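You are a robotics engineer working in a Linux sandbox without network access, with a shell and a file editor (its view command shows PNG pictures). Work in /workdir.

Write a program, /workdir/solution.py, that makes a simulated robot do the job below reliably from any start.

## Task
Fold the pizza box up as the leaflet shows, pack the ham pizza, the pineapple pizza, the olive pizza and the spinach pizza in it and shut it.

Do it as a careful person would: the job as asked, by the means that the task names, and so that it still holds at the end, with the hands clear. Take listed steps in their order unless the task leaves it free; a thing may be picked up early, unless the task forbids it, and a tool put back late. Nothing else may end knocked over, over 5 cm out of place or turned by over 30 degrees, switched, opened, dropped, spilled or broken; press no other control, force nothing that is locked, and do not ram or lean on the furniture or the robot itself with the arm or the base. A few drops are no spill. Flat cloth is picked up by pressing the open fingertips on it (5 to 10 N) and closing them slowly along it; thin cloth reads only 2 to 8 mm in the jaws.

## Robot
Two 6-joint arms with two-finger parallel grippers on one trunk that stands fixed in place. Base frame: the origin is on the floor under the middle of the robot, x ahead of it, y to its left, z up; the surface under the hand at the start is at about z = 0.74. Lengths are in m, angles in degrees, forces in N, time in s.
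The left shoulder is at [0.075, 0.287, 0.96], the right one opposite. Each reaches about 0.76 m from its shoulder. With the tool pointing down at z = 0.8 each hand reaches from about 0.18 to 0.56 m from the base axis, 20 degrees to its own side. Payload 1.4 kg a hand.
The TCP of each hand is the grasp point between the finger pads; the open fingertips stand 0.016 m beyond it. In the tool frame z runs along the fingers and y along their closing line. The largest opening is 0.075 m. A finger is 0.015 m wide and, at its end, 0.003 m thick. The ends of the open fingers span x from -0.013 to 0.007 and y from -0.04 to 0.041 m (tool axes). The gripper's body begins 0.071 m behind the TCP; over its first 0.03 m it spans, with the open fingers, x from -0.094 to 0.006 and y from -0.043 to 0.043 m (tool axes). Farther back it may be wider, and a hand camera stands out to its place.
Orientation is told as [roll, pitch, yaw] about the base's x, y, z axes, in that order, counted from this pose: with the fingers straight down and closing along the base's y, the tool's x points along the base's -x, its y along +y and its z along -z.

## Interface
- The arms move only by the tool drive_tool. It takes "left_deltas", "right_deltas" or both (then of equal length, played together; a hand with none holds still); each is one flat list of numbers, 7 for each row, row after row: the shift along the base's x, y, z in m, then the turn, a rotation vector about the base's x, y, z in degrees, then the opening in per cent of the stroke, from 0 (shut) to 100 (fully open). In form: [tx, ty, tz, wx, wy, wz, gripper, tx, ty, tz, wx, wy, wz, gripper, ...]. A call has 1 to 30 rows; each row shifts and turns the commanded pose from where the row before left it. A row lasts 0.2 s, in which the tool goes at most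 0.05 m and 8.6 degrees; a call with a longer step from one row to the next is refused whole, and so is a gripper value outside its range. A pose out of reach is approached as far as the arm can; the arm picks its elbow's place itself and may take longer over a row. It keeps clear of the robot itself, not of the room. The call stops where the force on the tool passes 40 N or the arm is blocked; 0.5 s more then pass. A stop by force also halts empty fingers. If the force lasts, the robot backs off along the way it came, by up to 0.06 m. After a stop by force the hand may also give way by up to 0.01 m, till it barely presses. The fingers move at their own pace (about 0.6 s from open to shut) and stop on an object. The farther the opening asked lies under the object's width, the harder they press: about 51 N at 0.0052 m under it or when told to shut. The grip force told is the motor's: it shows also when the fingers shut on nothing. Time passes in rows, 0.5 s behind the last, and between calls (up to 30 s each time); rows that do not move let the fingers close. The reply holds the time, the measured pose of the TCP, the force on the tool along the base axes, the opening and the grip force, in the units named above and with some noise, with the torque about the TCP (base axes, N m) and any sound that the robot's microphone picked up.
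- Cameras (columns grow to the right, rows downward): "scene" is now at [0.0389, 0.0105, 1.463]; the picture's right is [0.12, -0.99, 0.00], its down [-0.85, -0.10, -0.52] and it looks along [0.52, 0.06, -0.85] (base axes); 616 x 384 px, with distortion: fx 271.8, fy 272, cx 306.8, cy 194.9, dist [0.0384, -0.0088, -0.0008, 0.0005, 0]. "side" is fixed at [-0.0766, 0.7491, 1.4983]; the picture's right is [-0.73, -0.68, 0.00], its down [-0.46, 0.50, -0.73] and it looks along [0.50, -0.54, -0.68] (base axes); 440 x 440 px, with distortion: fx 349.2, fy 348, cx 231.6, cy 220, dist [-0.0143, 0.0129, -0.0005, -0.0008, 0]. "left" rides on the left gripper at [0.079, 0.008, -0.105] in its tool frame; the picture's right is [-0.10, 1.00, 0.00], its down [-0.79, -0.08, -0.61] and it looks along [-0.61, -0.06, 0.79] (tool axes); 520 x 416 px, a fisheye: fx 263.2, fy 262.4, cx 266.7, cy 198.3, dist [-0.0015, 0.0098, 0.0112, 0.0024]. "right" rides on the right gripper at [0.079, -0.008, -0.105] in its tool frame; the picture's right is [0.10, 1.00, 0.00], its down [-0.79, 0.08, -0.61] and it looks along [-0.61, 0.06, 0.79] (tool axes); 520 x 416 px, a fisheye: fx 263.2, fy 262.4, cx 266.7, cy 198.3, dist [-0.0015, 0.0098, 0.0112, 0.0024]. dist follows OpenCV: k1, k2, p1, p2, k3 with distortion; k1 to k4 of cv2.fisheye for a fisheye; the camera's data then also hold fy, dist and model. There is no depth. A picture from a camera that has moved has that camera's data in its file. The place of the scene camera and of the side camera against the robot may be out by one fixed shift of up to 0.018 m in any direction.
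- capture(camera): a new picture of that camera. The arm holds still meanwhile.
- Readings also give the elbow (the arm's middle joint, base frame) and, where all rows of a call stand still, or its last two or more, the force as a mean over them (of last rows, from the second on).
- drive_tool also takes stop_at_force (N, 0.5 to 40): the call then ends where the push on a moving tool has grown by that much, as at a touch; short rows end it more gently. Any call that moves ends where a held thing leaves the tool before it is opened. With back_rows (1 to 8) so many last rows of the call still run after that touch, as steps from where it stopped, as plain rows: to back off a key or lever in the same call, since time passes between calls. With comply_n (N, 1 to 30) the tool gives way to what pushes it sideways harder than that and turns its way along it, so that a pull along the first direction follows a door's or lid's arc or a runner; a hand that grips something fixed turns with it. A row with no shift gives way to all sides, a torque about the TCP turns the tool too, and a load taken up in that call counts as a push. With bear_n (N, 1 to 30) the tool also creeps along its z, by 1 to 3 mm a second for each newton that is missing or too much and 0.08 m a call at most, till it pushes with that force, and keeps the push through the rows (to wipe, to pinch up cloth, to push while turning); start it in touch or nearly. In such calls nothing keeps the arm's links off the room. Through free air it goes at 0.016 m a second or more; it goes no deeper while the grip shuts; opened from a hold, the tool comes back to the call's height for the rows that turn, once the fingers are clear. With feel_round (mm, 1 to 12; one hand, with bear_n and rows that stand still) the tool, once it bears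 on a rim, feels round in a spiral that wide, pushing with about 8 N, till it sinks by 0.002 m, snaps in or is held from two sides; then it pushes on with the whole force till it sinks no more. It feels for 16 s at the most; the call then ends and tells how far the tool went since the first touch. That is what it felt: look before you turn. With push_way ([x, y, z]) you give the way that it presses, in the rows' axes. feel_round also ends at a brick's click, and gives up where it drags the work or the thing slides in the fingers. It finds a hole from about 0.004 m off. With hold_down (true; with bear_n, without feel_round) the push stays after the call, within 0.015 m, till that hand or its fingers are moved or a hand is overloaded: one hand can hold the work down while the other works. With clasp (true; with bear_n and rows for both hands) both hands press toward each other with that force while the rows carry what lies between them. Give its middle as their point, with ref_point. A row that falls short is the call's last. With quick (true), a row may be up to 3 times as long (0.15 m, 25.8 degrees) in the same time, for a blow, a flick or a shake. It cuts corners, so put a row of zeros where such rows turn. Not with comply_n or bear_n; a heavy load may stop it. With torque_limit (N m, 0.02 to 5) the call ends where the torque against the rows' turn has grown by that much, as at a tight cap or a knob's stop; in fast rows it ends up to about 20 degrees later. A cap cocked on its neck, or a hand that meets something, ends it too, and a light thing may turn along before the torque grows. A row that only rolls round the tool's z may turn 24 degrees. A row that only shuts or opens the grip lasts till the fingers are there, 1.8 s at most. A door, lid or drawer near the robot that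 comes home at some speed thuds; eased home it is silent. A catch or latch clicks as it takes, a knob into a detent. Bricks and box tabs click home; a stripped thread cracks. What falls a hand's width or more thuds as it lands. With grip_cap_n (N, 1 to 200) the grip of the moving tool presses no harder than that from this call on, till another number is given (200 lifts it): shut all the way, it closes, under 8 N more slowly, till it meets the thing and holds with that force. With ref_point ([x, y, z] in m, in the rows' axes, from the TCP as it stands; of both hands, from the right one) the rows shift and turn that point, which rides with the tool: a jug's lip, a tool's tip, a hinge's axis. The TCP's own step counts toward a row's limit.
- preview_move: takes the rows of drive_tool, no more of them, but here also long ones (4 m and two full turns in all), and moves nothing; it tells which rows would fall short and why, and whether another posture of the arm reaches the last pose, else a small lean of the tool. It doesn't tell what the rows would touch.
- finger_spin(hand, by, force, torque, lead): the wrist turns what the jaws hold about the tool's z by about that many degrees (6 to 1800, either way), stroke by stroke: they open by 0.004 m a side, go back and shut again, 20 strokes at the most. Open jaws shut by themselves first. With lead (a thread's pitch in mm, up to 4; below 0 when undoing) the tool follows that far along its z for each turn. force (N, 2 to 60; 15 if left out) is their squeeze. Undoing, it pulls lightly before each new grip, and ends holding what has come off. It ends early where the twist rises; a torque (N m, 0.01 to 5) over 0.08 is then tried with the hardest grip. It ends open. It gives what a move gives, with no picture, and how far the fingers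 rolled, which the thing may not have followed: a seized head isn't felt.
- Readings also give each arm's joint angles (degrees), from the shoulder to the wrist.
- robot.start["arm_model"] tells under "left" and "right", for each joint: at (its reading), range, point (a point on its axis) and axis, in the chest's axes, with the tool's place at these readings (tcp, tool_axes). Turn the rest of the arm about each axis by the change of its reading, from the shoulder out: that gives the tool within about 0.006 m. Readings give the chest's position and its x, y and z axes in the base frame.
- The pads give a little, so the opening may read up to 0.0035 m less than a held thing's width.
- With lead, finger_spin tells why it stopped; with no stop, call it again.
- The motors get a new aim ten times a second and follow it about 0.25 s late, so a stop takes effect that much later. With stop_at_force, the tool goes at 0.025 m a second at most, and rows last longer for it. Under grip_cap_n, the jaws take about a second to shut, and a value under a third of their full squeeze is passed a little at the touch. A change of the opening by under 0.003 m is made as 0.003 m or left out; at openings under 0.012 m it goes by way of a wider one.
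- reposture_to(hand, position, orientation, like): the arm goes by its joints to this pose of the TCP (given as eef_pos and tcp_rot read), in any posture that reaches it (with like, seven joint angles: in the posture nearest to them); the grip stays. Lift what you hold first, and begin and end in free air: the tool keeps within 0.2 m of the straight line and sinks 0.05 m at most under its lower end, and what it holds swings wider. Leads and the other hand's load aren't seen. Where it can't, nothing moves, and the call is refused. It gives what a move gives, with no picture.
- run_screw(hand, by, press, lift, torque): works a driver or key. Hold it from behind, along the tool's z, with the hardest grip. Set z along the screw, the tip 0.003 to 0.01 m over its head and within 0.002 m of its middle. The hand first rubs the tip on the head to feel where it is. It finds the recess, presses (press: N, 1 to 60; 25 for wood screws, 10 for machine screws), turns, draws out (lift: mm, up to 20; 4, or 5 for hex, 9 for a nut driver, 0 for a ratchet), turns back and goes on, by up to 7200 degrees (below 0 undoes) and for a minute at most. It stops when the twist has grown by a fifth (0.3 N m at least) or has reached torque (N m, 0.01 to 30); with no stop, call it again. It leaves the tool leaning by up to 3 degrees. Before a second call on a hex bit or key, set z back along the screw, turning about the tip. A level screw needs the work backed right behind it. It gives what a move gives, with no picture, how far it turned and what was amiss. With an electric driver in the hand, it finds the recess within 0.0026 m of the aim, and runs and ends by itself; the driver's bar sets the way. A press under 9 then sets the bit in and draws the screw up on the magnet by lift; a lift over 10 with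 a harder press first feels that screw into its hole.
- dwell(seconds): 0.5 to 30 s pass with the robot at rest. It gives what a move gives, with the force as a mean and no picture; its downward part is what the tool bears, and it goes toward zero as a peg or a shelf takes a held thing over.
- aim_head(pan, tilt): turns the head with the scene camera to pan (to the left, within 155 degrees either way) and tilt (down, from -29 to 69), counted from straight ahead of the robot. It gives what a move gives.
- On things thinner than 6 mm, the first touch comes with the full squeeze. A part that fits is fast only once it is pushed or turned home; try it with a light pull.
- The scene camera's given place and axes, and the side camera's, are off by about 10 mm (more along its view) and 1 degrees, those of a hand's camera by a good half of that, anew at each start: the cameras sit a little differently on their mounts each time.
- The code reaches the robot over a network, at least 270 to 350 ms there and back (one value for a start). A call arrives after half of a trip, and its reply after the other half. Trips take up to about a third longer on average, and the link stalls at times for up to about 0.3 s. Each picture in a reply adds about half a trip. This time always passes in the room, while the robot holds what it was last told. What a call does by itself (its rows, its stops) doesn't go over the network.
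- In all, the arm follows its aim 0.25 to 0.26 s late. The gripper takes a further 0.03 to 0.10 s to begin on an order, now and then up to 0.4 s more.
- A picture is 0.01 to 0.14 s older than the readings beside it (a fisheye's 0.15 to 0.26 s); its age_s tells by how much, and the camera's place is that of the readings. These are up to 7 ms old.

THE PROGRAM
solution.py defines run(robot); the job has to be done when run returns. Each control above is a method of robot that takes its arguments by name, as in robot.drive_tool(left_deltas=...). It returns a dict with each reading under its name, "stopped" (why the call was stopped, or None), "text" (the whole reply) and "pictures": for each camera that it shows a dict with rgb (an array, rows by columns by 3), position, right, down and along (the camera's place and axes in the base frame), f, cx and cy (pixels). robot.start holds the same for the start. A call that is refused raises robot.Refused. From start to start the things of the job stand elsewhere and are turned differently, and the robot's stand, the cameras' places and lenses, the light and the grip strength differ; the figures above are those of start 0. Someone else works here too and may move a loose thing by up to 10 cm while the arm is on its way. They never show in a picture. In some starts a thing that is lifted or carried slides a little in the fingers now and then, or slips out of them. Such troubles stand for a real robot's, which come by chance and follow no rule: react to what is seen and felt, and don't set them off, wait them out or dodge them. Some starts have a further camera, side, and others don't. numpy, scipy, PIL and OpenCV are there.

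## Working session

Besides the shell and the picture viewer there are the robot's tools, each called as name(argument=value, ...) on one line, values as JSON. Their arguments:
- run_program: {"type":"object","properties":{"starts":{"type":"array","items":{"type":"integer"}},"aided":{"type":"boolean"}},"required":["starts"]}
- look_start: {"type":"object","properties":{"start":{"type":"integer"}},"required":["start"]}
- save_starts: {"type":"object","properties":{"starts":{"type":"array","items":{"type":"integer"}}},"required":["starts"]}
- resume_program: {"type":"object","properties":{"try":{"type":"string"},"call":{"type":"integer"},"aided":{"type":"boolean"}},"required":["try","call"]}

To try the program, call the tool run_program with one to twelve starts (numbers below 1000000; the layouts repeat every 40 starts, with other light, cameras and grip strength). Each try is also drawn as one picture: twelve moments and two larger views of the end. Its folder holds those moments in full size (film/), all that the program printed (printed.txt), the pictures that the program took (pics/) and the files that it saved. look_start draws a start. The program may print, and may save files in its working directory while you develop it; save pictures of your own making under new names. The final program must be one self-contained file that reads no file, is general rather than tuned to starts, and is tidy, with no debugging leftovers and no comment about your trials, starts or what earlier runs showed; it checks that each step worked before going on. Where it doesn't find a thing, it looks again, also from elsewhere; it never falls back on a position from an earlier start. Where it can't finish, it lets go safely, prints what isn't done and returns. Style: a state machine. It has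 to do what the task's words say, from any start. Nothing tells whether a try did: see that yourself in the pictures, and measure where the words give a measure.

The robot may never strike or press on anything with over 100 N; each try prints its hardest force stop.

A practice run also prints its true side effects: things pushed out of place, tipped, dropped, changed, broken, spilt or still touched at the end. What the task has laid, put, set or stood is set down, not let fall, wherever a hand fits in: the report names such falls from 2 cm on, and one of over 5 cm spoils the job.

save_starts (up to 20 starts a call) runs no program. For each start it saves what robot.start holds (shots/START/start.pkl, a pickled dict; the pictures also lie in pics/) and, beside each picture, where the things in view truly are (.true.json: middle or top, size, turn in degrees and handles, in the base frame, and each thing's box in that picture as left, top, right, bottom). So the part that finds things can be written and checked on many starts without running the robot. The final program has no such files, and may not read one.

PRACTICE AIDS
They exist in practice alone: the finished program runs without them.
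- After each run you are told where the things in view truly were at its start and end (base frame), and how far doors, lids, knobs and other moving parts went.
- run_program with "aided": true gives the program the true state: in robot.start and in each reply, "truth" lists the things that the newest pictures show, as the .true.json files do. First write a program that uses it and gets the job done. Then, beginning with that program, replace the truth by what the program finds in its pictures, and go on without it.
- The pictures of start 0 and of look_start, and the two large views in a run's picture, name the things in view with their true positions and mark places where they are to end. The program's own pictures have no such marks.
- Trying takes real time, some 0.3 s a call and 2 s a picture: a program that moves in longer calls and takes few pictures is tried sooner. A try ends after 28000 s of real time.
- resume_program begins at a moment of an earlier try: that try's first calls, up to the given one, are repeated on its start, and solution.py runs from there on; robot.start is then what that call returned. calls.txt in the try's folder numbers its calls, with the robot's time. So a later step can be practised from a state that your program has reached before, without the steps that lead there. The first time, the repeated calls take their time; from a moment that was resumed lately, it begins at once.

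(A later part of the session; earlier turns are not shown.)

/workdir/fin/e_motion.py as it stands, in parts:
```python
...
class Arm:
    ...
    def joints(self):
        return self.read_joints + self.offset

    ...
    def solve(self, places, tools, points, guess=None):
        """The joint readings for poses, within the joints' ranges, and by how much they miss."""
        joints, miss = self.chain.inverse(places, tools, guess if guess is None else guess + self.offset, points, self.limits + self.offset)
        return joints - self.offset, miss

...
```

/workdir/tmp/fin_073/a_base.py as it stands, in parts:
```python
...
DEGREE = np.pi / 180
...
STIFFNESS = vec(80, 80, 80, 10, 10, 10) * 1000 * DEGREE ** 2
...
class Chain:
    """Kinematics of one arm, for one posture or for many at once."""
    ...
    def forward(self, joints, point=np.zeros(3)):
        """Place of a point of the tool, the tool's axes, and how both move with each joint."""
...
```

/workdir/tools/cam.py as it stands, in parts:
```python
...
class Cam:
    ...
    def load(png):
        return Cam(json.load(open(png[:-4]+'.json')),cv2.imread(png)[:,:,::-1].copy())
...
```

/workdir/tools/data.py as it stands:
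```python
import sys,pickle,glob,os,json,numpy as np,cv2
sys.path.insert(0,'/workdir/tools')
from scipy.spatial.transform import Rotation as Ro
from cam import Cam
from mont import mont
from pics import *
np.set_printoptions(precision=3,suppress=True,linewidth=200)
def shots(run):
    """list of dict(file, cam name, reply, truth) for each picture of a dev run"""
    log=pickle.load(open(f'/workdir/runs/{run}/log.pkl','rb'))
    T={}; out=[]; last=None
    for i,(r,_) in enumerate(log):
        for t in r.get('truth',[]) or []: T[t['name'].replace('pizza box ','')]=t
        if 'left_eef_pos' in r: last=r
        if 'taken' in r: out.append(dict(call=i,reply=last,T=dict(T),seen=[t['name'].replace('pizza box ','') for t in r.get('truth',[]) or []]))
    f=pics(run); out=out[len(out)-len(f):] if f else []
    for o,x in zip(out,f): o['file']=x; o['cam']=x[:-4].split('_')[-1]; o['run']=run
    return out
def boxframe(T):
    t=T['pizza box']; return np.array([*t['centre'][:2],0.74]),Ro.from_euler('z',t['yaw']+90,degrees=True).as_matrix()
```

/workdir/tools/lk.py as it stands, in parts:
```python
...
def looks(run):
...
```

```bash
cd /workdir && cat tools/st.py tools/sub.py tools/plan.py | head -90; python3 -c "
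import pickle
s=pickle.load(open('shots/0/start.pkl','rb')); print(s['arm_model']['left']['range'])"; python3 tools/st.py 074 iw 'inner wall' | cut -c1-200 | head -14; grep -n "SHUT" -A28 runs/074_start23/dev.txt | cut -c1-170 | sed -n 1,40p
```

```text
"""st.py RUN panelabbr 'panel name' : one line per start with strokes: seen angle > (true max) true rest, box shift"""
import sys,re,glob
run,ab,name=sys.argv[1:4]
for d in sorted(glob.glob(f'runs/{run}_start*'),key=lambda d:int(d.split('start')[1])):
    ang={}; on=False; out=[]; box=None; b0=None; mx=0; lev=''; w=99
    for l in open(d+'/dev.txt'):
        if '|' in l:
            t=l.split('|')[1]
            for a,v in re.findall(r'(\w+)=(-?\d+)',t): ang[a]=int(v)
            m=re.match(r' (-?\d+) (-?\d+) (-?\d+)',t)
            if m: box=tuple(map(int,m.groups()))
            mx=max(mx,ang.get(ab,0)); m=re.search(r' w(\d+)/',l); w=min(w,int(m[1]))
        if 'ARRANGE' in l:
            on=(' '+name+' ' in l)
            if on: out.append('<%s %s>'%(l.split()[-3],'%d,%d'%box[:2] if box else '')); b0=None
        if on and 'LEVEL' in l: lev='L'
        if on and 'SEE' in l:
            m=re.search(r'a=(-?\d+)',l)
            if b0 and w<70: out.append('%s^%d w%d %d%s%s%s'%(lev,mx,w,ang.get(ab,0),'(%s)'%m[1] if m and abs(int(m[1])-ang.get(ab,0))>3 else '','t%d'%ang.get('wt',0) if ab=='iw' and ang.get('wt',0)>9 else '','' if max(abs(box[0]-b0[0]),abs(box[1]-b0[1]))<8 else ' d%+d%+d'%(box[0]-b0[0],box[1]-b0[1])))
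            b0=box; mx=0; lev=''; w=99
    print(d.split('start')[1],' | '.join(out))
import glob
def sub(f,a,b):
    f=glob.glob('/workdir/fin/%s_*.py'%f)[0] if len(f)==1 else '/workdir/'+f
    s=open(f).read(); assert s.count(a)==1,(f,s.count(a),a); open(f,'w').write(s.replace(a,b))
def between(f,a,b,new):
    f=glob.glob('/workdir/fin/%s_*.py'%f)[0] if len(f)==1 else '/workdir/'+f
    s=open(f).read(); assert s.count(a)==1,(f,s.count(a),a); i=s.index(a); j=s.index(b,i+1) if b else len(s); open(f,'w').write(s[:i]+new+s[j:])
from vis import *
import time
LAY=pickle.load(open('tmp/layouts.pkl','rb'))
class P(Job):
    def carry(s,placing,grip):
        s.belief.state[BOX]=placing; s.txt+=' >%d,%d,%d'%tuple(placing)
    def arrange(s,ways,later=(),name=''):
        w=Job.arrange(s,ways,later); s.txt+=' %s%d:%d'%(name,[w is x for x in ways].index(True),s.room(w.needs())[0]); return w
def make(s,k=0):
    st=pickle.load(open(f'shots/{s}/start.pkl','rb')); j=P(types.SimpleNamespace(start=st)); j.txt=''; l=LAY[s]
    j.belief.state[BOX]=l['box']; lf=l['leaflet'] if l['sure'] else vec(560,380,0)
    for h in HANDS: j.belief.state[OFFSET[h]]=k*vec(0,-.65,.8,-1,0,0)
    import vis
    vis.find_board=lambda p:(l["board"],1); vis.find_leaflet=lambda p:(lf,1)
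    j.place_things(Picture('scene',st['pictures']['scene'])); return j
def sim(s,k):
    j=make(s,k); E=lambda n,a:j.belief.expect(n,a,1)
    j.arrange(side_walls(LEFT),name='ls'); E('left side',88)
    j.arrange(side_walls(RIGHT),[[Ear(x,BACK)] for x in (LEFT,RIGHT)],'rs'); E('right side',88)
    ears=[Ear(RIGHT,BACK),Ear(LEFT,BACK),Ear(RIGHT,FRONT),Ear(LEFT,FRONT)]; steps=[[e] for e in ears]+[inner_walls(),hooks()]
    for i,e in enumerate(ears): j.arrange([e],steps[i+1:i+3],''.join(w[0] for w in e.panel.split())); E(e.panel,90)
    j.arrange(inner_walls(),[hooks(),[FrontWall()]],'iw'); E('inner wall',90); j.arrange(hooks(),[[FrontWall()]],'hk'); E('front wall',33)
    j.arrange([FrontWall()],name='fw'); E('front wall',89); E('wall top',88)
    steps=[wings(LEFT),wings(RIGHT),lid_flaps()]
    for i,f in enumerate(steps): j.arrange(f,steps[i+1:],['lw','rw','fl'][i]); E(f[0].panel,88)
    j.arrange([BackWall()],[slots(*SLOT_PLACES[0]),slots(*SLOT_PLACES[-1])],'bw'); E('back wall',39)
    for p in SLOT_PLACES: j.arrange(slots(*p),[slots(*SLOT_PLACES[-1])],'p')
    j.arrange([Lid(x,39,0) for x in (-12,-25)],name='lid')
    print(s,LAY[s]['box'].round(),j.txt,flush=True)
if __name__=='__main__':
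    for s in map(int,sys.argv[2:]): t=time.time(); sim(s,float(sys.argv[1])); print('   %.0fs'%(time.time()-t))
[[-148.0, 173.0], [-88.0, 118.0], [0.0, 0.0], [2.0, 175.0], [-88.0, 88.0], [2.0, 178.0], [-118.0, 118.0]]
6 <1 432,124> | L^21 w48 4 | L^29 w47 8 | ^47 w42 20 d+12+8 | ^56 w39 26(19) d+14+9 | ^68 w38 33(37) d+10+3 | ^33 w2 33 d-31-27 | <1 438,120> | ^101 w3 59(76)t19 d+10+8 | ^59 w2 59t19 d-20-10 | <1 444
11 <1 445,98> | L^20 w49 5 | L^29 w50 8(12) | ^46 w42 20 d+12+8 | ^57 w40 26(17) d+14+7 | ^67 w38 32 d+10+3 | ^134 w2 79(85) d+8+2
12 <1 413,140> | L^22 w48 5 | L^29 w47 9 d+9+2 | ^46 w42 20(24) d+17+9 | ^20 w2 20 d-14-2 | <1 429,150> | ^66 w38 31 d+14+12 | ^119 w2 70(79) d+16+5 | ^70 w2 70 d-54-26 | <1 428,154> | ^70 w2 70 d-22-
15 <1 427,142> | L^0 w24 0 | L^25 w47 6(10) | ^45 w40 18(22) d+12+8 | ^59 w41 27 d+10+5 | ^27 w2 27 d-21-10 | <1 426,146>
16 <1 439,98> | L^0 w22 0 | L^19 w48 3 | L^28 w50 8(13) | ^47 w41 20(25) d+8+7 | ^59 w41 27 d+14+9 | ^100 w3 59(78)t19 d+10+5 | ^104 w3 61(81)t19 d+8+2
19 <1 435,100> | L^0 w40 0(4) | L^21 w48 4(11) | ^38 w45 15(20) d+8+5 | ^53 w40 23(18) d+13+7 | ^65 w37 30(14) d+9+5 | ^74 w5 40(66)t26 | ^55 w4 40(96)t52 d+9+5
23 <1 432,163> | L^23 w48 5 | L^29 w47 10 | ^47 w42 19 d+11+5 | ^56 w41 25(14) d+12+13 | ^66 w38 31 d+8+11 | ^124 w3 74 d+12+10 | ^74 w2 74 d-45-37 | <1 433,169> | ^114 w2 74(80) d+17+6 | ^74 w2 74 d-
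24 <1 450,128> | L^23 w56 5 | L^29 w48 8(14) | ^42 w46 17(23) d+16+2 | ^52 w41 23 d+21+0 | ^23 w2 23 d-38-64 | <1 446,68> | ^132 w2 78(85) d+14+3
25 <1 444,78> | L^0 w28 0 | L^20 w48 4(8) | L^28 w47 8(12) | ^43 w46 17(23) | ^138 w2 75(82) d+12+10
27 <1 444,33> | L^19 w48 3(9) | ^36 w45 13 d+13+12 | ^47 w42 20 d+14+13 | ^58 w40 26(22) d+12+8 | ^26 w2 26 d-67-38 | <1 420,29>
28 <1 408,169> | L^21 w48 4 | L^29 w47 8 | ^48 w41 20 d+14+2 | ^20 w2 20 d-6-9 | <1 427,165> | ^135 w3 80 d+8+3 | ^80 w2 80 d-19-9
31 <1 433,123> | L^22 w48 4 | L^30 w47 9 | ^47 w41 20(12) d+10+6 | ^20 w2 20 d-17-2 | <1 432,129> | ^28 w2 28 d-11-4 | <1 435,129>
746:937 CHECKPOINT SHUT
747-937 CARRY [320. 140.  10.] [35. 94. 28.]
748-938 go L[37 58 108] e[-1 -1 -5] F[-1 0 -3] w75/0 |  
749-940 SEE 940 left  sh 0.90 err [ 3.3 -4.1 -1.4] rfe-6 wt+9 0.2s
750-941 go L[37 85 77] e[-3 -4 -6] F[0 1 -3] w40/0 |  
751-942 do L[36 84 23] e[-3 -4 -5] F[0 2 -3] w40/0 |  
752-943 do L[36 87 28] e[-1 1 0] F[-1 0 4] w2/27 | 355 153 10 
753-944 do L[37 87 28] e[-2 3 0] F[-5 1 3] w2/27 | 316 149 11 
754-945 do L[49 81 98] e[11 -3 5] F[1 -1 3] w26/0 |  bw=35
755-946 go L[36 50 109] e[-1 -4 -4] F[4 -5 0] w75/0 |  
756-948 SEE 948 left  sh 0.95 err [ 3.5 -4.7 -1.2] rfe-6 wt+9 0.3s
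757-948 ARRANGE Lid  1 room 15
758-949 go L[270 -17 177] e[-1 -6 -1] F[9 -1 2] w75/0 |  
759-951 SEE 951 left back wall sh 0.89 0.92 a=33 err [ 4.8 -5.2 -1.2] rfe-6 lbe+4 wt+10 0.3s
760-952 go L[286 -18 149] e[-7 -5 2] F[8 -1 -1] w75/0 |  
761-953 do L[301 -18 98] e[-6 -5 -4] F[9 -2 2] w75/0 | 304 147 11 bw=32 lid=-2
762-954 do L[37 -7 140] e[-1 0 -4] F[-6 1 -2] w75/0 | 297 146 11 bw=91 lid=32
763-956 SEE 956 left lid FAIL err [24.8 -2.2 -1.2] rfe-6 lbe+4 wt+10 lid-32 flap-3 1.1s
764-959 do L[24 -19 113] e[74 -43 61] F[6 -4 -26] w75/1 | 344 123 10 wt=87 lid=44 lw=76 rw=83 flap=91
765-960 do L[46 -21 145] e[14 -11 2] F[0 0 2] w75/0 | 258 143 10 iw=92 bw=86 lid=33 flap=87
766-961 go L[27 -13 183] e[33 -11 -7] F[-9 -3 4] w75/2 | 215 110 44 bw=75 lw=73 flap=136
767-964 go L[53 -11 150] e[4 -41 10] F[0 7 -7] w75/1 | 191 136 53 bw=64 lid=48 lw=117
768-966 SEE 966 left lid FAIL err [130.8   7.8 -43.2] rfe-6 lbe+4 wt+11 bw+24 lid-47 lw-38 flap-52 10.1s
769-966 SEE 966 left lid FAIL err [130.8   7.8 -43.2] rfe-6 lbe+4 wt+11 bw-22 lid-47 lw-38 flap-52 12.0s
770-966 SETBACK
771-967 do L[58 10 238] e[0 -7 -1] F[-2 -1 3] w75/0 | 201 118 54 bw=43 lid=24 lw=81 flap=87
772-968 go L[295 166 235] e[-4 -4 -5] F[6 0 5] w75/0 |  
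773-971 SEE 971 scene  FAIL err [  31.5 -293.   -60. ] rfe-6 lbe+4 wt+11 lid-23 flap-4 0.4s
774-972 go L[-345 -163 201] e[-52 -55 11] F[2 4 -2] w75/0 |  
--
789:991 CHECKPOINT SHUT
```

```bash
cd /workdir && for s in 12 27; do awk '/ARRANGE Flap inner wall/{on=1} /== INNER/{on=0} on' runs/074_start$s/dev.txt | cut -c1-150 | tail -n +32 | head -52 | grep -v " go "; echo; done
```

```text
423 do L[-122 22 27] e[-2 0 -4] F[0 2 -2] w73/0 |  
424 do L[-123 21 8] e[-3 -1 0] F[1 1 -2] w73/0 |  
425 do L[-121 22 3] e[-3 0 0] F[6 0 -10] w73/0 | 429 143 -1 
426 do L[-135 23 5] e[-9 0 2] F[10 1 -20] w42/10 | 438 149 2 ls=91 lfe=91 wt=8 iw=46
427 do L[-120 15 97] e[11 -5 7] F[1 -2 2] w73/0 | 443 152 2 ls=86 lfe=86 wt=2 iw=20
433 SEE 433 left inner wall sh 0.86 0.98 a=24 err [5.8 5.7 0.9] wt-4 iw+5 lw+4 3.7s
434 CHECKPOINT INNER_WALL
434 CARRY [440. 160.  10.] [35. 94. 28.]
437 SEE 437 left  sh 0.87 err [8.8 8.7 1.6] wt-4 iw+5 lw+4 0.2s
439 do L[40 103 22] e[-1 0 -6] F[-1 1 -2] w40/0 |  
440 do L[41 102 25] e[1 -1 -3] F[-8 2 3] w2/27 |  ls=89
441 do L[42 102 27] e[-2 -1 -1] F[-6 3 2] w2/28 | 429 150 8 
442 do L[51 101 95] e[7 -3 2] F[1 0 2] w26/0 |  ls=86
445 SEE 445 left  sh 0.89 err [9.7 9.7 0.9] wt-4 iw+5 lw+4 0.2s
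445 ARRANGE Flap inner wall 1 room 14
447 do L[-114 24 37] e[-1 -1 -4] F[0 0 -3] w75/0 |  
448 do L[-114 25 8] e[-1 1 0] F[0 2 -4] w75/0 |  
449 do L[-111 25 4] e[1 -1 1] F[4 -2 -10] w75/0 | 434 149 8 
450 do L[-133 25 5] e[-10 0 2] F[13 -2 -21] w40/9 | 445 158 11 ls=92 lfe=94 wt=7 iw=56
451 do L[-122 15 95] e[9 -6 5] F[-1 -1 4] w73/0 | 452 163 11 ls=86 lfe=86 wt=2 iw=25
457 SEE 457 left inner wall sh 0.84 0.76 a=19 err [5.6 6.1 1.2] wt-4 iw-5 lw+4 6.1s
459 do L[-122 21 34] e[-4 1 -4] F[1 1 -2] w73/0 |  
460 do L[-120 20 8] e[-2 0 0] F[0 2 -4] w73/0 |  
461 do L[-114 18 4] e[1 -3 1] F[6 0 -12] w73/0 | 455 163 11 
462 do L[-131 19 5] e[-10 -3 2] F[13 -1 -20] w38/8 | 460 170 14 ls=89 lfe=89 wt=6 iw=66
463 do L[-118 9 98] e[10 -7 8] F[-1 -3 3] w75/0 | 466 175 13 ls=86 lfe=86 wt=2 iw=31
469 SEE 469 left inner wall sh 0.82 0.78 a=33 err [6.  6.6 1.5] wt-4 lw+4 3.5s
471 do L[-116 20 43] e[-1 0 -5] F[0 1 -3] w75/0 |  
472 do L[-118 20 9] e[-3 0 1] F[0 2 -3] w75/0 |  
473 do L[-106 16 4] e[4 -4 1] F[3 0 -8] w75/0 |  
474 !! stopped in row 12 (left hand): the held thing left the tool; the commanded pose is now the
475 do L[-130 19 5] e[-9 -3 2] F[11 0 -16] w2/13 | 477 177 14 wt=12 iw=115
477 do L[-129 18 4] e[-3 -3 1] F[11 -1 -16] w2/20 | 482 180 14 wt=18 iw=119
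478 do L[-128 18 5] e[-3 -3 2] F[-2 2 -8] w48/0 |  wt=7 iw=70
479 do L[-117 18 97] e[10 -2 7] F[-1 -1 3] w73/0 |  
485 SEE 485 left inner wall sh 0.88 0.88 a=79 err [5.5 7.8 1.3] wt-10 iw+10 lw+4 3.9s
486 CHECKPOINT INNER_WALL
486 CARRY [440. 160.  10.] [35. 94. 28.]

451 SEE 451 left inner wall sh 0.89 0.97 a=21 err [ 1.1 -9.5 -1.2] wt-5 3.1s
453 do L[-128 14 34] e[-3 3 -5] F[1 0 -3] w74/0 |  
454 do L[-128 14 8] e[-3 3 0] F[2 1 -2] w74/0 |  
455 do L[-126 12 4] e[-3 -1 1] F[4 -2 -15] w73/0 | 478 59 22 
456 do L[-140 13 3] e[-18 1 0] F[12 -4 -21] w40/14 |  wt=8 iw=58
457 do L[-130 -3 93] e[5 -9 3] F[-1 -1 2] w73/0 | 487 67 21 wt=3 iw=26
463 SEE 463 left inner wall sh 0.87 0.83 a=22 err [ 1.4 -8.5 -0.7] wt-5 iw-3 5.1s
464 CHECKPOINT INNER_WALL
464 CARRY [420.  20.  10.] [35. 94. 28.]
467 SEE 467 left  sh 0.86 err [ 2.  -5.1 -0.8] wt-5 iw-3 0.2s
469 do L[33 90 18] e[-3 2 -10] F[-1 1 -2] w40/0 |  
470 do L[34 88 23] e[-2 0 -5] F[-7 6 2] w2/26 |  ls=88
471 do L[34 86 23] e[-3 2 -5] F[-6 5 2] w2/26 | 420 29 12 
472 do L[40 82 93] e[4 -2 0] F[0 -2 4] w26/0 |  ls=80
475 SEE 475 left  sh 0.92 err [ 1.5 -7.6 -1.4] wt-5 iw-3 0.3s
475 ARRANGE Flap inner wall 1 room 12
477 do L[-125 18 32] e[-2 4 -8] F[-1 -1 -3] w75/0 |  
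478 do L[-125 12 10] e[-2 -1 2] F[0 0 -3] w75/0 |  
479 do L[-120 12 4] e[-1 -3 1] F[4 0 -13] w75/0 | 422 28 12 
480 do L[-140 13 4] e[-16 -1 1] F[11 -4 -19] w37/10 | 426 34 14 wt=6 iw=68
481 !! stopped in row 5 (left hand): the held thing left the tool; the commanded pose is now the 
483 do L[-133 12 6] e[2 -3 3] F[10 -4 -17] w3/20 | 437 35 14 iw=131
484 do L[-131 12 5] e[5 -4 2] F[-2 4 -10] w47/0 |  iw=78
485 do L[-129 6 99] e[8 -9 9] F[-1 -1 3] w74/0 |  
491 SEE 491 left inner wall sh 0.89 0.93 a=82 err [ 0.7 -7.8 -1.3] wt-7 iw+5 3.9s
```

```bash
cd /workdir && for n in "left side" "flap"; do awk "/ARRANGE Flap $n /{on=1} on" runs/074_start31/dev.txt | cut -c1-150 | head -42 | grep -v " go "; echo; done; sed -n 474,480p runs/074_start12/calls.txt | cut -c1-300
```

```text
24 ARRANGE Flap left side 1 room 19
30 SEE 30 left  sh 0.93 err [ 9.7 -3.6 -0.5]  0.3s
32 do L[-3 79 20] e[-4 -1 -2] F[0 1 -3] w75/0 |  
33 do L[-2 81 9] e[-2 0 1] F[0 2 -3] w75/0 |  
34 do L[1 101 3] e[0 3 3] F[1 -2 -6] w75/0 |  
35 do L[-1 100 2] e[-1 2 0] F[-3 -6 -17] w75/0 |  
35 LEVEL 2.4 0.38
36 do L[0 85 3] e[-1 9 0] F[-1 -3 -16] w29/0 |  ls=14
37 do L[15 80 95] e[13 1 5] F[1 1 3] w74/0 | 362 168 -4 
43 SEE 43 left left side sh 0.92 0.92 a=12 err [ 9.8 -2.3 -1.1]  1.7s
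45 do L[-2 76 28] e[-4 0 -4] F[0 1 -3] w74/0 |  
46 do L[-1 76 9] e[-2 1 1] F[-1 0 -3] w74/0 |  
47 do L[-1 73 3] e[-2 2 0] F[-3 -4 -13] w73/0 |  
48 do L[-1 86 3] e[-2 12 0] F[2 -11 -21] w44/7 | 360 164 -5 ls=56
49 do L[16 83 97] e[14 0 7] F[0 2 2] w74/0 | 360 156 -4 ls=26
55 SEE 55 left left side sh 0.94 1.00 a=23 err [ 9.9 -1.9 -0.6] lfe+4 2.8s
57 do L[-3 75 40] e[-4 2 -1] F[0 -2 -2] w74/0 |  
58 do L[-2 73 8] e[-2 0 0] F[-1 -1 -2] w74/0 |  
59 do L[0 68 3] e[-1 0 0] F[0 -4 -15] w73/0 |  
60 do L[-1 70 4] e[-1 3 1] F[2 -7 -22] w48/8 |  ls=81
61 do L[16 66 95] e[14 -2 5] F[1 1 4] w74/0 |  ls=40
67 SEE 67 left left side sh 0.94 0.93 a=40 err [10.7 -2.7 -0.6] lfe+8 3.9s
69 do L[0 66 52] e[-1 0 -1] F[-1 0 -4] w74/0 |  
70 do L[-5 67 7] e[-7 1 -1] F[0 0 -2] w74/0 |  
71 do L[-1 64 3] e[-3 3 0] F[1 -4 -13] w73/0 |  
72 do L[-3 82 4] e[-3 19 1] F[1 -11 -15] w2/20 | 360 154 -4 ls=129
74 do L[-3 81 4] e[-3 11 1] F[2 -11 -17] w3/21 | 360 147 -4 ls=138 lfe=-8 lbe=-8
75 do L[-3 82 4] e[-4 9 1] F[-3 0 -10] w48/0 | 359 144 -4 ls=82 lfe=0 lbe=0
76 do L[10 73 93] e[9 0 3] F[1 1 2] w73/0 |  

723 ARRANGE Flap flap 2 room 19
729 SEE 729 left  sh 0.84 err [ 7.  -1.6 -0.7] lfe-6 rfe-8 fw+4 5.7s
731 do L[297 -7 19] e[-1 1 -4] F[0 1 -2] w75/0 |  
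732 do L[298 -7 10] e[0 0 2] F[7 -4 -2] w75/0 |  
733 do L[315 -6 2] e[2 1 3] F[-5 2 0] w67/0 |  
734 do L[313 -7 1] e[0 0 -1] F[-5 2 -11] w67/0 |  
734 LEVEL 2.4 0.86
735 do L[297 -8 2] e[8 1 -1] F[-4 2 -8] w14/0 | 158 131 20 
736 do L[304 -11 93] e[10 -5 3] F[1 0 2] w74/0 | 155 128 20 
742 SEE 742 left flap sh 0.85 1.00 a=0 err [ 7.2 -2.5 -0.8] lfe-6 rfe-7 fw+4 iw+4 9.0s
744 do L[297 -7 19] e[-1 2 -4] F[0 1 -2] w74/0 |  
745 do L[300 -9 12] e[2 0 4] F[1 0 -2] w74/0 |  
746 do L[314 -7 1] e[1 2 2] F[-8 3 0] w68/0 |  
747 do L[312 -7 1] e[-1 2 -1] F[-2 -1 -11] w68/0 |  
747 LEVEL 2.4 0.30
748 do L[303 -8 1] e[6 1 -2] F[-6 2 -9] w34/0 | 151 127 20 rbe=90 flap=11
749 do L[309 -12 93] e[9 -4 3] F[1 0 2] w74/0 | 149 125 20 
755 SEE 755 left flap sh 0.82 0.93 a=8 err [ 8.1 -2.3 -1.2] lfe-6 rfe-5 iw+4 8.9s
757 do L[298 -10 24] e[-1 1 -4] F[0 0 -2] w74/0 |  
758 do L[300 -12 12] e[1 -1 4] F[0 2 -2] w74/0 |  
759 do L[317 -12 3] e[3 0 4] F[-3 2 -1] w68/0 |  
760 do L[312 -12 1] e[-2 -1 -1] F[-3 0 -12] w68/0 |  
760 LEVEL 2.4 0.80
761 do L[309 -12 2] e[8 -1 -1] F[-6 0 -8] w36/3 | 142 123 20 flap=41
762 do L[310 -17 93] e[10 -6 3] F[1 0 2] w73/0 |  flap=17
768 SEE 768 left flap sh 0.84 0.97 a=16 err [ 7.5 -1.9 -1.4] lfe-6 rfe-3 iw+5 10.5s
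770 do L[287 -8 31] e[1 4 -3] F[0 -1 -2] w73/0 |  
771 do L[286 -10 10] e[0 1 2] F[-1 -1 -1] w73/0 |  
772 do L[282 -10 2] e[1 1 -1] F[-7 1 -11] w73/0 |  
773 do L[293 -9 1] e[11 3 -2] F[-9 -1 -13] w41/6 |  flap=73

474 1100.0 s drive_tool
475 1101.7 s drive_tool
476 1108.5 s drive_tool
477 1114.9 s drive_tool
478 1116.4 s drive_tool
479 1119.7 s drive_tool
480 1121.8 s drive_tool
```

```bash
cd /workdir && cat > tools/t40.py <<'E'
from vis import *
run=sys.argv[1]; J=pickle.load(open(f'runs/{run}/joints.pkl','rb')); st=pickle.load(open(f'runs/{run}/looks.pkl','rb'))[0]
ch=Chain(st['arm_model']['left'],np.array(st['chest position']))
np.set_printoptions(precision=1,suppress=True,linewidth=200)
for j in J:
    if j['n'] in map(int,sys.argv[2:]):
        p,t,R=ch.forward(j['read']); w=np.linalg.solve(R.T,STIFFNESS*(j['sent']-j['read']))
        print(j['n'],j['rows'],'push',j['push'],'F',w[:3],'M',w[3:]/DEGREE/1000,'sent-wanted',j['sent']-j['wanted'],'read-wanted',j['read']-j['wanted'],'trim',j['trim'],'lead',j['lead'])
E
python3 tools/t40.py 074_start31 33 34 35 36 47 48 59 60 734 772 773; sed -n 57,62p runs/074_start31/calls.txt
```

```text
33 1 push [0. 0. 0.] F [ 0.9  0.6 -5.9] M [-0.1 -0.   0. ] sent-wanted [-0.2  1.1  0.6 -0.6  0.1 -0.3] read-wanted [-0.   0.1  0.2  0.9 -0.3 -0.2] trim [-0.1 -0.3 -0.1 -0.4  0.2  0.1] lead [-1.   1.   1.  -1.   0.1 -0.4]
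34 2 push [0. 0. 0.] F [ 2.6 -3.3 -8.2] M [0.4 0.4 0.1] sent-wanted [ 0.2  1.1  0.6 -0.6 -0.7  0.6] read-wanted [-0.5 -0.5  0.2  0.8 -0.  -0.5] trim [-0.1 -0.3 -0.1 -0.4  0.2  0.1] lead [ 1.  1.  1. -1. -1.  1.]
35 6 push [ -0.3  -3.4 -23. ] F [ -0.8  -5.6 -16.7] M [0.6 0.3 0.1] sent-wanted [ 0.9  3.6  2.9  2.3 -1.4  0.8] read-wanted [-0.2 -0.   0.6  0.1  0.1 -0.4] trim [-0.1 -0.3 -0.1 -0.4  0.2  0.1] lead [ 1.  -1.   0.3  1.  -1.   1. ]
36 12 push [ -0.3  -3.1 -20.7] F [  0.   -4.5 -17.4] M [0.6 0.3 0.3] sent-wanted [ 0.8  5.2  0.8 -2.6 -9.9  3.2] read-wanted [ 0.1  1.7 -0.6  0.5 -1.4  0.4] trim [-0.1 -0.3 -0.1 -0.4  0.2  0.1] lead [ 1.  1. -1.  1.  1.  1.]
47 7 push [ -0.3  -3.1 -20.7] F [ -2.1  -4.8 -12.3] M [ 1.1 -0.1  0.1] sent-wanted [0.8 3.1 2.5 2.  1.3 0.6] read-wanted [-0.1  0.4  0.6 -0.   0.1 -0.3] trim [ 0.  -0.5 -0.5  0.4  0.2  0.2] lead [ 1.  -1.   0.2  1.   1.   1. ]
48 14 push [ -0.3  -3.1 -20.7] F [  4.5 -15.8 -19.9] M [2.2 1.5 1.7] sent-wanted [  0.8   5.1   0.2  -6.9 -12.8   4.1] read-wanted [-1.2  1.1  0.3  0.5  0.9 -0.9] trim [ 0.  -0.5 -0.5  0.4  0.2  0.2] lead [ 1.  1. -1.  1.  1.  1.]
59 7 push [ -0.2  -3.1 -20.7] F [ -0.7  -4.5 -14.2] M [1.1 0.2 0.1] sent-wanted [0.8 3.1 2.2 1.9 0.9 0.7] read-wanted [-0.1  0.1  0.3  0.4 -0.1 -0.2] trim [ 0.2  0.1 -0.5  0.   0.2  0.1] lead [ 1.  -1.  -0.1  1.   1.   1. ]
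60 14 push [ -0.2  -3.1 -20.7] F [  4.  -11.  -22.8] M [1.9 1.2 1.3] sent-wanted [  0.8   5.1   0.1  -8.  -12.5   4.1] read-wanted [-0.4  0.6 -0.3  1.5  0.6 -0.5] trim [ 0.2  0.1 -0.5  0.   0.2  0.1] lead [ 1.  1. -1.  1.  1.  1.]
734 5 push [ -2.4  -0.8 -17. ] F [ -2.4  -1.9 -11.1] M [0.  0.1 0.2] sent-wanted [ 0.5  3.7  2.7 -0.5 -4.5  1.1] read-wanted [-0.   0.4  0.7 -0.9 -0.1 -0.4] trim [-0.1  0.1 -1.1  1.2 -0.   0.8] lead [ 1.  -1.   0.2  1.  -1.   1. ]
772 6 push [ -2.2  -0.7 -15.3] F [ 1.5 -4.1 -9.7] M [0.8 0.7 0.4] sent-wanted [ 0.5  2.8  2.2 -0.9 -2.1  1.3] read-wanted [-0.3  0.   1.1 -0.8  0.2 -1. ] trim [ 0.2  0.2 -1.   0.8 -0.2  0.8] lead [ 1.  -1.   0.2  1.   1.   1. ]
773 14 push [ -2.2  -0.7 -15.3] F [ -4.3 -10.4 -12.7] M [1.1 0.8 1.5] sent-wanted [ 0.5  4.9  3.1  7.1 -8.4  3.5] read-wanted [-1.4  1.2  0.9 -3.7  0.7 -1.5] trim [ 0.2  0.2 -1.   0.8 -0.2  0.8] lead [ 1.  1.  1. -1.  1.  1.]
57 114.2 s drive_tool
58 115.6 s drive_tool
59 117.9 s drive_tool
60 126.4 s drive_tool
61 129.5 s drive_tool
62 131.2 s drive_tool
```

```bash
cd /workdir && cat > tools/t41.py <<'E'
from vis import *
np.set_printoptions(precision=1,suppress=True,linewidth=200)
import collections,glob
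D=collections.defaultdict(list)
for d in glob.glob(f'runs/{sys.argv[1]}_start*'):
    J=pickle.load(open(d+'/joints.pkl','rb')); st=pickle.load(open(d+'/looks.pkl','rb'))[0]
    for j in J:
        if np.linalg.norm(j['push'])>3:
            ch=Chain(st['arm_model'][j['h']],np.array(st['chest position']))
            p,t,R=ch.forward(j['read']); w=np.linalg.solve(R.T,STIFFNESS*(j['sent']-j['read']))
            D[j['h'],round(-j['push'][2]),round(np.linalg.norm(j['push'][:2])),round(j['z'])].append(np.r_[-w[2],j['lead'][1:3],np.linalg.norm(w[:3])])
for k in sorted(D):
    a=np.array(D[k])
    if len(a)>4: print(k,len(a),'Fz',np.percentile(a[:,0],[10,50,90]),'max|F| %.0f'%a[:,3].max(),'lead',a[:,1:3].mean(0))
E
python3 tools/t41.py 074; cat tools/locks.py | head -20; python3 tools/locks.py 074 | cut -c1-260 | head -24
```

```text
('left', -1, 3, 28) 6 Fz [-21.1 -13.6  -4.9] max|F| 22 lead [0.5 0.6]
('left', 0, 3, 28) 11 Fz [-18.9 -13.    2.2] max|F| 21 lead [ 0.7 -0.7]
('left', 0, 3, 29) 8 Fz [-16.7  -4.    7.7] max|F| 21 lead [ 1. -1.]
('left', 0, 5, 29) 25 Fz [-21.3 -12.2   4.1] max|F| 28 lead [ 0.7 -1. ]
('left', 0, 6, 29) 50 Fz [-17.2  -5.7   5.6] max|F| 24 lead [ 1.  -0.9]
('left', 1, 5, 29) 24 Fz [-17.9  -3.1   7.6] max|F| 24 lead [1. 1.]
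('left', 3, 4, 29) 25 Fz [-33.5 -19.7  -9. ] max|F| 38 lead [-1. -1.]
('left', 5, 3, 28) 24 Fz [-26.5 -16.1  -4.5] max|F| 31 lead [-1. -1.]
('left', 6, 3, 27) 27 Fz [-7.1  1.1 10.3] max|F| 19 lead [ 1. -1.]
('left', 7, 3, 25) 33 Fz [-3.4  4.9  9.9] max|F| 27 lead [ 1. -1.]
('left', 8, 2, 22) 32 Fz [ 1.1  5.5 10.1] max|F| 30 lead [ 1. -1.]
('left', 9, 1, 18) 30 Fz [ 3.9  7.7 14.6] max|F| 30 lead [ 1. -1.]
('left', 13, 0, 3) 29 Fz [13.6 15.4 17.5] max|F| 40 lead [1.  0.9]
('left', 14, 2, 3) 96 Fz [ 4.5  8.1 10.1] max|F| 30 lead [-1.   0.5]
('left', 15, 2, 3) 47 Fz [ 4.8 11.  16.7] max|F| 73 lead [-0.5  0.8]
('left', 17, 0, 3) 12 Fz [20.3 21.4 22.1] max|F| 24 lead [1. 1.]
('left', 17, 3, 2) 85 Fz [11.6 14.6 19.4] max|F| 43 lead [-0.  -0.2]
('left', 17, 3, 3) 104 Fz [15.7 17.9 21.2] max|F| 56 lead [ 1.  -0.7]
('left', 21, 3, 3) 538 Fz [11.5 17.4 22.3] max|F| 70 lead [ 0.1 -0.5]
('left', 23, 3, 2) 129 Fz [13.5 17.2 23.4] max|F| 34 lead [-0.7 -0.3]
('left', 31, 0, 54) 32 Fz [31.6 32.8 34.1] max|F| 38 lead [ 1. -1.]
('right', 13, 0, 3) 28 Fz [14.1 15.7 17.5] max|F| 107 lead [ 1.  -0.9]
('right', 16, 0, 3) 54 Fz [-57.4  16.4  32.3] max|F| 29436 lead [ 0.6 -0.3]
import sys,re,glob
run=sys.argv[1]
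for d in sorted(glob.glob(f'runs/{run}_start*'),key=lambda d:int(d.split('start')[1])):
    L=open(d+'/dev.txt').read().splitlines(); ang={}; out=None; k=0
    for l in L:
        if '|' in l:
            for a,v in re.findall(r'(\w+)=(-?\d+)',l.split('|')[1]): ang[a]=int(v)
        if 'ARRANGE FrontWall' in l: out=[]; k=0; start=dict(ang); see=None; continue
        if out is None: continue
        if ' SEE ' in l and see is None: see=re.search(r'a=(-?\d+) err \[(.*?)\]',l); see=see and (see[1],' '.join('%d'%round(float(x)) for x in see[2].split()))
        m=re.match(r'\d+ do L\[(.*?)\] e\[(.*?)\].* w(\d+)/',l)
        if m:
            k+=1
            if k in (8,9,10,12): out.append('[%s]e[%s]w%s f%d t%d i%d'%(m[1].split()[0]+' '+m[1].split()[2],' '.join(m[2].split()[::2]),m[3],ang['fw'],ang.get('wt',0),ang['iw']))
        if 'SETBACK' in l or '== LOCK' in l:
            print(d.split('start')[1],'f%d t%d i%d'%(start['fw'],start.get('wt',0),start['iw']),see,' '.join(out),'OK' if '==' in l else 'x wt%d'%ang.get('wt',0)); out=None
6 f34 t32 i59 ('36', '2 1 0') [-87 32]e[5 3]w74 f91 t32 i59 [-93 30]e[1 1]w50 f82 t32 i59 [-90 32]e[3 3]w43 f86 t32 i59 [-89 31]e[4 4]w30 f90 t37 i87 OK
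11 f32 t5 i80 ('29', '-10 6 0') [-108 20]e[-2 -9]w75 f55 t5 i80 x wt5
11 f32 t5 i80 ('28', '-10 6 0') [-111 21]e[-2 -8]w75 f55 t5 i80 [-112 16]e[-3 -13]w49 f46 t5 i86 [-112 16]e[-5 -13]w48 f46 t0 i92 [-117 12]e[-10 -15]w48 f53 t6 i96 x wt6
11 f34 t6 i80 ('13', '-11 7 1')  x wt6
12 f34 t8 i70 ('33', '7 8 2') [-94 24]e[-2 -5]w75 f60 t8 i70 [-101 20]e[-5 -9]w50 f47 t8 i75 [-101 20]e[-6 -9]w48 f47 t1 i88 [-105 17]e[-11 -10]w48 f50 t9 i91 x wt10
12 f34 t8 i71 ('23', '6 6 2')  x wt8
12 f31 t8 i71 ('35', '7 6 1') [-94 28]e[0 -1]w75 f68 t8 i71 [-102 22]e[-6 -7]w51 f46 t8 i82 [-102 22]e[-7 -7]w49 f48 t0 i93 [-104 21]e[-9 -6]w49 f52 t7 i96 x wt10
15 f32 t1 i91 ('32', '12 -7 -1') [-87 22]e[-1 -7]w75 f65 t1 i91 [-94 17]e[-4 -12]w50 f48 t-1 i101 [-93 17]e[-6 -12]w48 f48 t-2 i105 [-94 17]e[-8 -10]w48 f58 t1 i108 x wt3
15 f38 t3 i91 ('36', '12 -6 -1') [-85 25]e[-1 -4]w75 f73 t3 i91 [-90 20]e[-3 -9]w50 f56 t3 i106 [-90 20]e[-5 -9]w47 f56 t-3 i115 [-89 21]e[-4 -6]w44 f63 t-3 i121 x wt1
15 f40 t1 i91 ('39', '11 -7 -1') [-80 24]e[1 -5]w75 f84 t1 i91 [-82 23]e[2 -6]w48 f82 t1 i97 [-83 26]e[0 -3]w43 f80 t1 i104 [-79 26]e[3 -1]w29 f89 t3 i126 OK
16 f32 t20 i61 ('24', '0 2 1') [-99 31]e[2 2]w75 f72 t20 i61 [-105 27]e[-1 -2]w52 f60 t16 i90 [-104 27]e[-2 -2]w51 f62 t12 i95 [-104 28]e[-2 1]w43 f66 t12 i110 x wt6
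16 f43 t19 i67 ('39', '-1 3 0') [-90 32]e[3 3]w75 f90 t19 i67 [-94 27]e[2 -2]w50 f84 t19 i70 [-93 31]e[2 2]w42 f86 t19 i74 [-91 31]e[4 4]w29 f91 t22 i96 OK
19 f33 t53 i37 ('32', '5 -4 0') [-94 28]e[0 -1]w75 f65 t53 i37 [-93 27]e[2 -2]w51 f71 t56 i41 [-95 31]e[0 2]w44 f71 t56 i46 [-88 28]e[7 1]w29 f84 t73 i56 x wt89
19 f50 t53 i43 ('54', '5 -2 -1') [-85 32]e[2 3]w75 f88 t51 i43 [-89 27]e[0 -2]w52 f80 t51 i43 [-90 29]e[0 0]w43 f80 t56 i43 [-87 25]e[2 -2]w29 f87 t73 i61 x wt69
19 f90 t69 i105 None  x wt69
23 f36 t10 i74 ('31', '5 -4 0') [-86 26]e[1 -3]w73 f88 t10 i74 [-88 26]e[3 -3]w48 f88 t10 i78 [-89 27]e[0 -2]w41 f83 t12 i91 [-87 26]e[3 -1]w30 f89 t16 i114 OK
24 f32 t6 i78 ('25', '-9 12 2') [-99 33]e[5 4]w73 f89 t6 i78 [-103 30]e[3 1]w49 f84 t6 i86 [-104 32]e[2 3]w41 f82 t8 i99 [-102 26]e[3 -1]w29 f89 t10 i123 x wt45
24 f52 t23 i79 ('53', '-10 11 2') [-100 30]e[2 1]w75 f90 t23 i79 [-107 26]e[-2 -3]w50 f77 t23 i82 [-104 29]e[0 0]w42 f82 t23 i86 [-103 26]e[1 -1]w31 f87 t26 i107 OK
25 f36 t5 i76 ('33', '-2 4 0') [-95 26]e[2 -3]w75 f77 t5 i76 [-103 17]e[-4 -12]w50 f47 t5 i90 [-103 17]e[-6 -12]w48 f47 t0 i99 [-106 15]e[-9 -12]w48 f54 t5 i102 x wt5
25 f41 t5 i76 ('45', '-1 5 0') [-89 26]e[3 -3]w75 f89 t5 i76 [-93 26]e[3 -3]w48 f89 t5 i85 [-92 27]e[3 -2]w42 f89 t5 i94 [-91 29]e[3 2]w30 f89 t11 i111 x wt37
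25 f87 t47 i95 ('56', '-2 4 0') [-93 27]e[0 -2]w75 f80 t34 i70 [-95 24]e[-1 -5]w50 f76 t34 i70 [-94 26]e[1 -3]w42 f83 t34 i72 [-94 21]e[1 -6]w30 f88 t43 i98 OK
27 f37 t6 i78 ('36', '1 -6 -1') [-92 30]e[3 1]w74 f83 t6 i78 [-92 30]e[4 1]w50 f83 t6 i82 [-91 33]e[4 4]w42 f87 t6 i86 [-89 33]e[6 6]w28 f90 t12 i106 x wt45
27 f52 t35 i77 ('54', '0 -6 -1') [-90 30]e[3 1]w75 f88 t30 i69 [-93 25]e[1 -4]w51 f81 t30 i69 [-92 28]e[1 -1]w42 f84 t30 i74 [-92 28]e[2 1]w29 f88 t37 i96 x wt54
27 f52 t37 i77 ('57', '2 -7 -1') [-91 28]e[1 -1]w75 f86 t33 i69 [-95 25]e[0 -4]w50 f79 t33 i69 [-92 27]e[1 -2]w42 f84 t33 i72 [-92 24]e[2 -3]w28 f88 t43 i96 x wt57
```

```bash
cd /workdir && for s in 12 19 24; do awk '/ARRANGE FrontWall/{n++} n==1' runs/074_start$s/dev.txt | cut -c1-140 | grep -v " go " | head -$([ $s = 24 ] && echo 40 || echo 17); echo; done
```

```text
569 ARRANGE FrontWall  0 room 13
575 SEE 575 left front wall sh 0.87 0.82 a=33 err [6.7 7.5 1.9] iw+6 lw+4 0.3s
577 do R[-9 -35 5] e[-13 -9 -7] F[6 5 -3] w0/39 |  
578 do R[4 -29 7] e[0 -8 4] F[5 5 -19] w0/39 |  
580 do L[-128 50 10] e[2 0 -5] F[4 0 -3] w75/0 |  
581 do L[-116 44 15] e[4 -3 0] F[2 1 4] w75/0 |  
582 do L[-113 45 21] e[0 -2 -1] F[1 1 6] w75/0 |  fw=37
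583 do L[-108 47 24] e[0 0 -2] F[3 1 4] w75/1 |  fw=44
584 do L[-103 50 24] e[-1 2 -5] F[7 0 -4] w75/1 |  fw=47
585 do L[-99 50 24] e[-1 2 -5] F[7 -1 -1] w75/2 |  fw=54
586 do L[-95 51 24] e[-1 4 -5] F[9 -3 -2] w75/2 | 438 157 8 fw=60
587 do L[-94 51 24] e[-2 3 -5] F[7 0 -4] w75/1 |  
588 do L[-101 52 20] e[-5 6 -9] F[-1 0 -1] w50/3 | 440 157 7 fw=47 iw=75
589 do L[-101 51 20] e[-6 5 -9] F[-1 0 11] w48/30 |  wt=1 iw=88
590 do L[-103 50 18] e[-9 5 -10] F[-3 1 6] w48/29 |  wt=5
591 do L[-105 50 17] e[-11 5 -10] F[3 -2 0] w48/29 |  fw=50 wt=9 iw=91
592 do L[-109 51 16] e[-14 5 -9] F[5 -2 -1] w48/29 |  wt=10 iw=98

559 ARRANGE FrontWall  0 room 19
565 SEE 565 left front wall sh 0.85 0.77 a=32 err [ 5.1 -3.8 -0.3] wt-58 iw+66 0.3s
567 do R[-13 -36 8] e[-12 1 -4] F[5 2 -3] w0/39 |  
568 do R[-9 -38 -4] e[-8 -5 -7] F[8 2 -14] w0/39 |  
570 do L[-132 44 10] e[0 0 -4] F[3 -2 -4] w75/0 |  
571 do L[-116 43 15] e[0 -1 1] F[3 -4 0] w75/0 |  
572 do L[-109 44 21] e[0 1 0] F[2 1 6] w75/1 |  fw=42
573 do L[-105 44 25] e[-2 1 -1] F[2 1 6] w75/0 |  fw=48
574 do L[-102 45 25] e[-4 2 -4] F[8 -2 -4] w75/1 |  fw=52
575 do L[-99 44 27] e[0 4 -2] F[8 -4 0] w75/1 | 467 121 9 fw=60
576 do L[-96 44 28] e[1 6 -2] F[9 -4 1] w75/1 | 472 120 7 fw=65
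577 do L[-94 44 28] e[0 6 -1] F[10 -5 -2] w75/1 |  
578 do L[-93 38 27] e[2 2 -2] F[1 -1 -3] w51/1 | 475 120 6 lfe=86 rfe=86 fw=71 wt=56 iw=41
579 !! stopped in row 4 (left hand): the held thing left the tool; the commanded pose is now the 
581 do L[-95 34 31] e[0 -2 2] F[4 -1 5] w44/1 |  iw=46
582 do L[-92 33 33] e[3 -3 5] F[5 -1 -1] w35/3 |  ls=86 rs=86 lfe=93 rfe=93 fw=78 wt=58 iw=51
583 !! stopped in row 4 (left hand): the held thing left the tool; the commanded pose is now the 

525 ARRANGE FrontWall  0 room 18
531 SEE 531 left front wall sh 0.85 0.75 a=25 err [-9.1 12.   2.5] fw-6 wt-8 iw+17 0.5s
533 do R[-11 -18 11] e[0 1 -1] F[4 2 -1] w0/37 |  
534 do R[-11 -20 -1] e[0 -5 -4] F[8 3 -16] w0/36 |  
536 do L[-151 61 7] e[-1 6 -1] F[6 -6 -9] w73/0 |  ls=87 lfe=93
537 do L[-149 62 6] e[-15 7 -2] F[19 -8 -21] w73/0 |  
538 do L[-116 49 22] e[11 -7 4] F[1 -2 0] w73/0 |  ls=84 lfe=84 fw=44
539 do L[-118 52 23] e[1 -4 -2] F[-2 5 5] w73/1 |  
540 do L[-115 55 27] e[-2 -2 -1] F[-2 6 7] w73/2 |  fw=49
541 do L[-112 58 29] e[-2 2 0] F[5 -1 4] w73/2 | 452 69 8 fw=57
542 do L[-103 58 32] e[2 3 3] F[10 -6 -3] w73/2 | 454 70 7 lfe=88 rfe=87 fw=79
543 do L[-99 57 33] e[5 2 4] F[10 -5 -3] w73/2 |  lfe=89 rfe=89 fw=89
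544 do L[-103 56 30] e[3 2 1] F[1 1 -4] w49/1 | 456 70 6 fw=84 iw=86
545 do L[-104 52 32] e[2 -1 3] F[2 -1 3] w41/3 |  fw=82 wt=8 iw=99
546 do L[-103 51 30] e[2 -2 2] F[1 -1 2] w36/1 |  rs=84 fw=84 iw=108
547 !! stopped in row 4 (left hand): the held thing left the tool; the commanded pose is now the 
549 do L[-102 50 26] e[3 -3 -1] F[4 -4 -4] w29/2 |  ls=86 rs=86 fw=89 wt=10 iw=123
550 do L[-101 50 27] e[4 -3 2] F[4 -3 -4] w24/2 |  fw=90 wt=12 iw=131
551 !! stopped in row 4 (left hand): the held thing left the tool; the commanded pose is now the 
553 do L[-101 49 25] e[4 -4 3] F[3 -1 -6] w20/4 |  wt=26 iw=128
554 !! stopped in row 4 (left hand): the held thing left the tool; the commanded pose is now the 
556 do L[-103 50 18] e[2 -3 0] F[2 -3 -8] w15/4 |  ls=88 rs=88 wt=45 iw=124
557 !! stopped in row 3 (left hand): the force on the tool passed its limit at 40 N (the readings
557 SETBACK
558 do L[-86 48 90] e[4 -6 -5] F[1 0 5] w38/0 | 452 82 6 fw=76 wt=23 iw=94 bw=5
560 do R[1 -44 100] e[6 4 -1] F[3 0 2] w0/36 |  
564 SEE 564 scene  sh 0.90 err [-7.9 11.4  2. ] wt-4 iw-6 0.3s
565 CHECKPOINT LOCK
```

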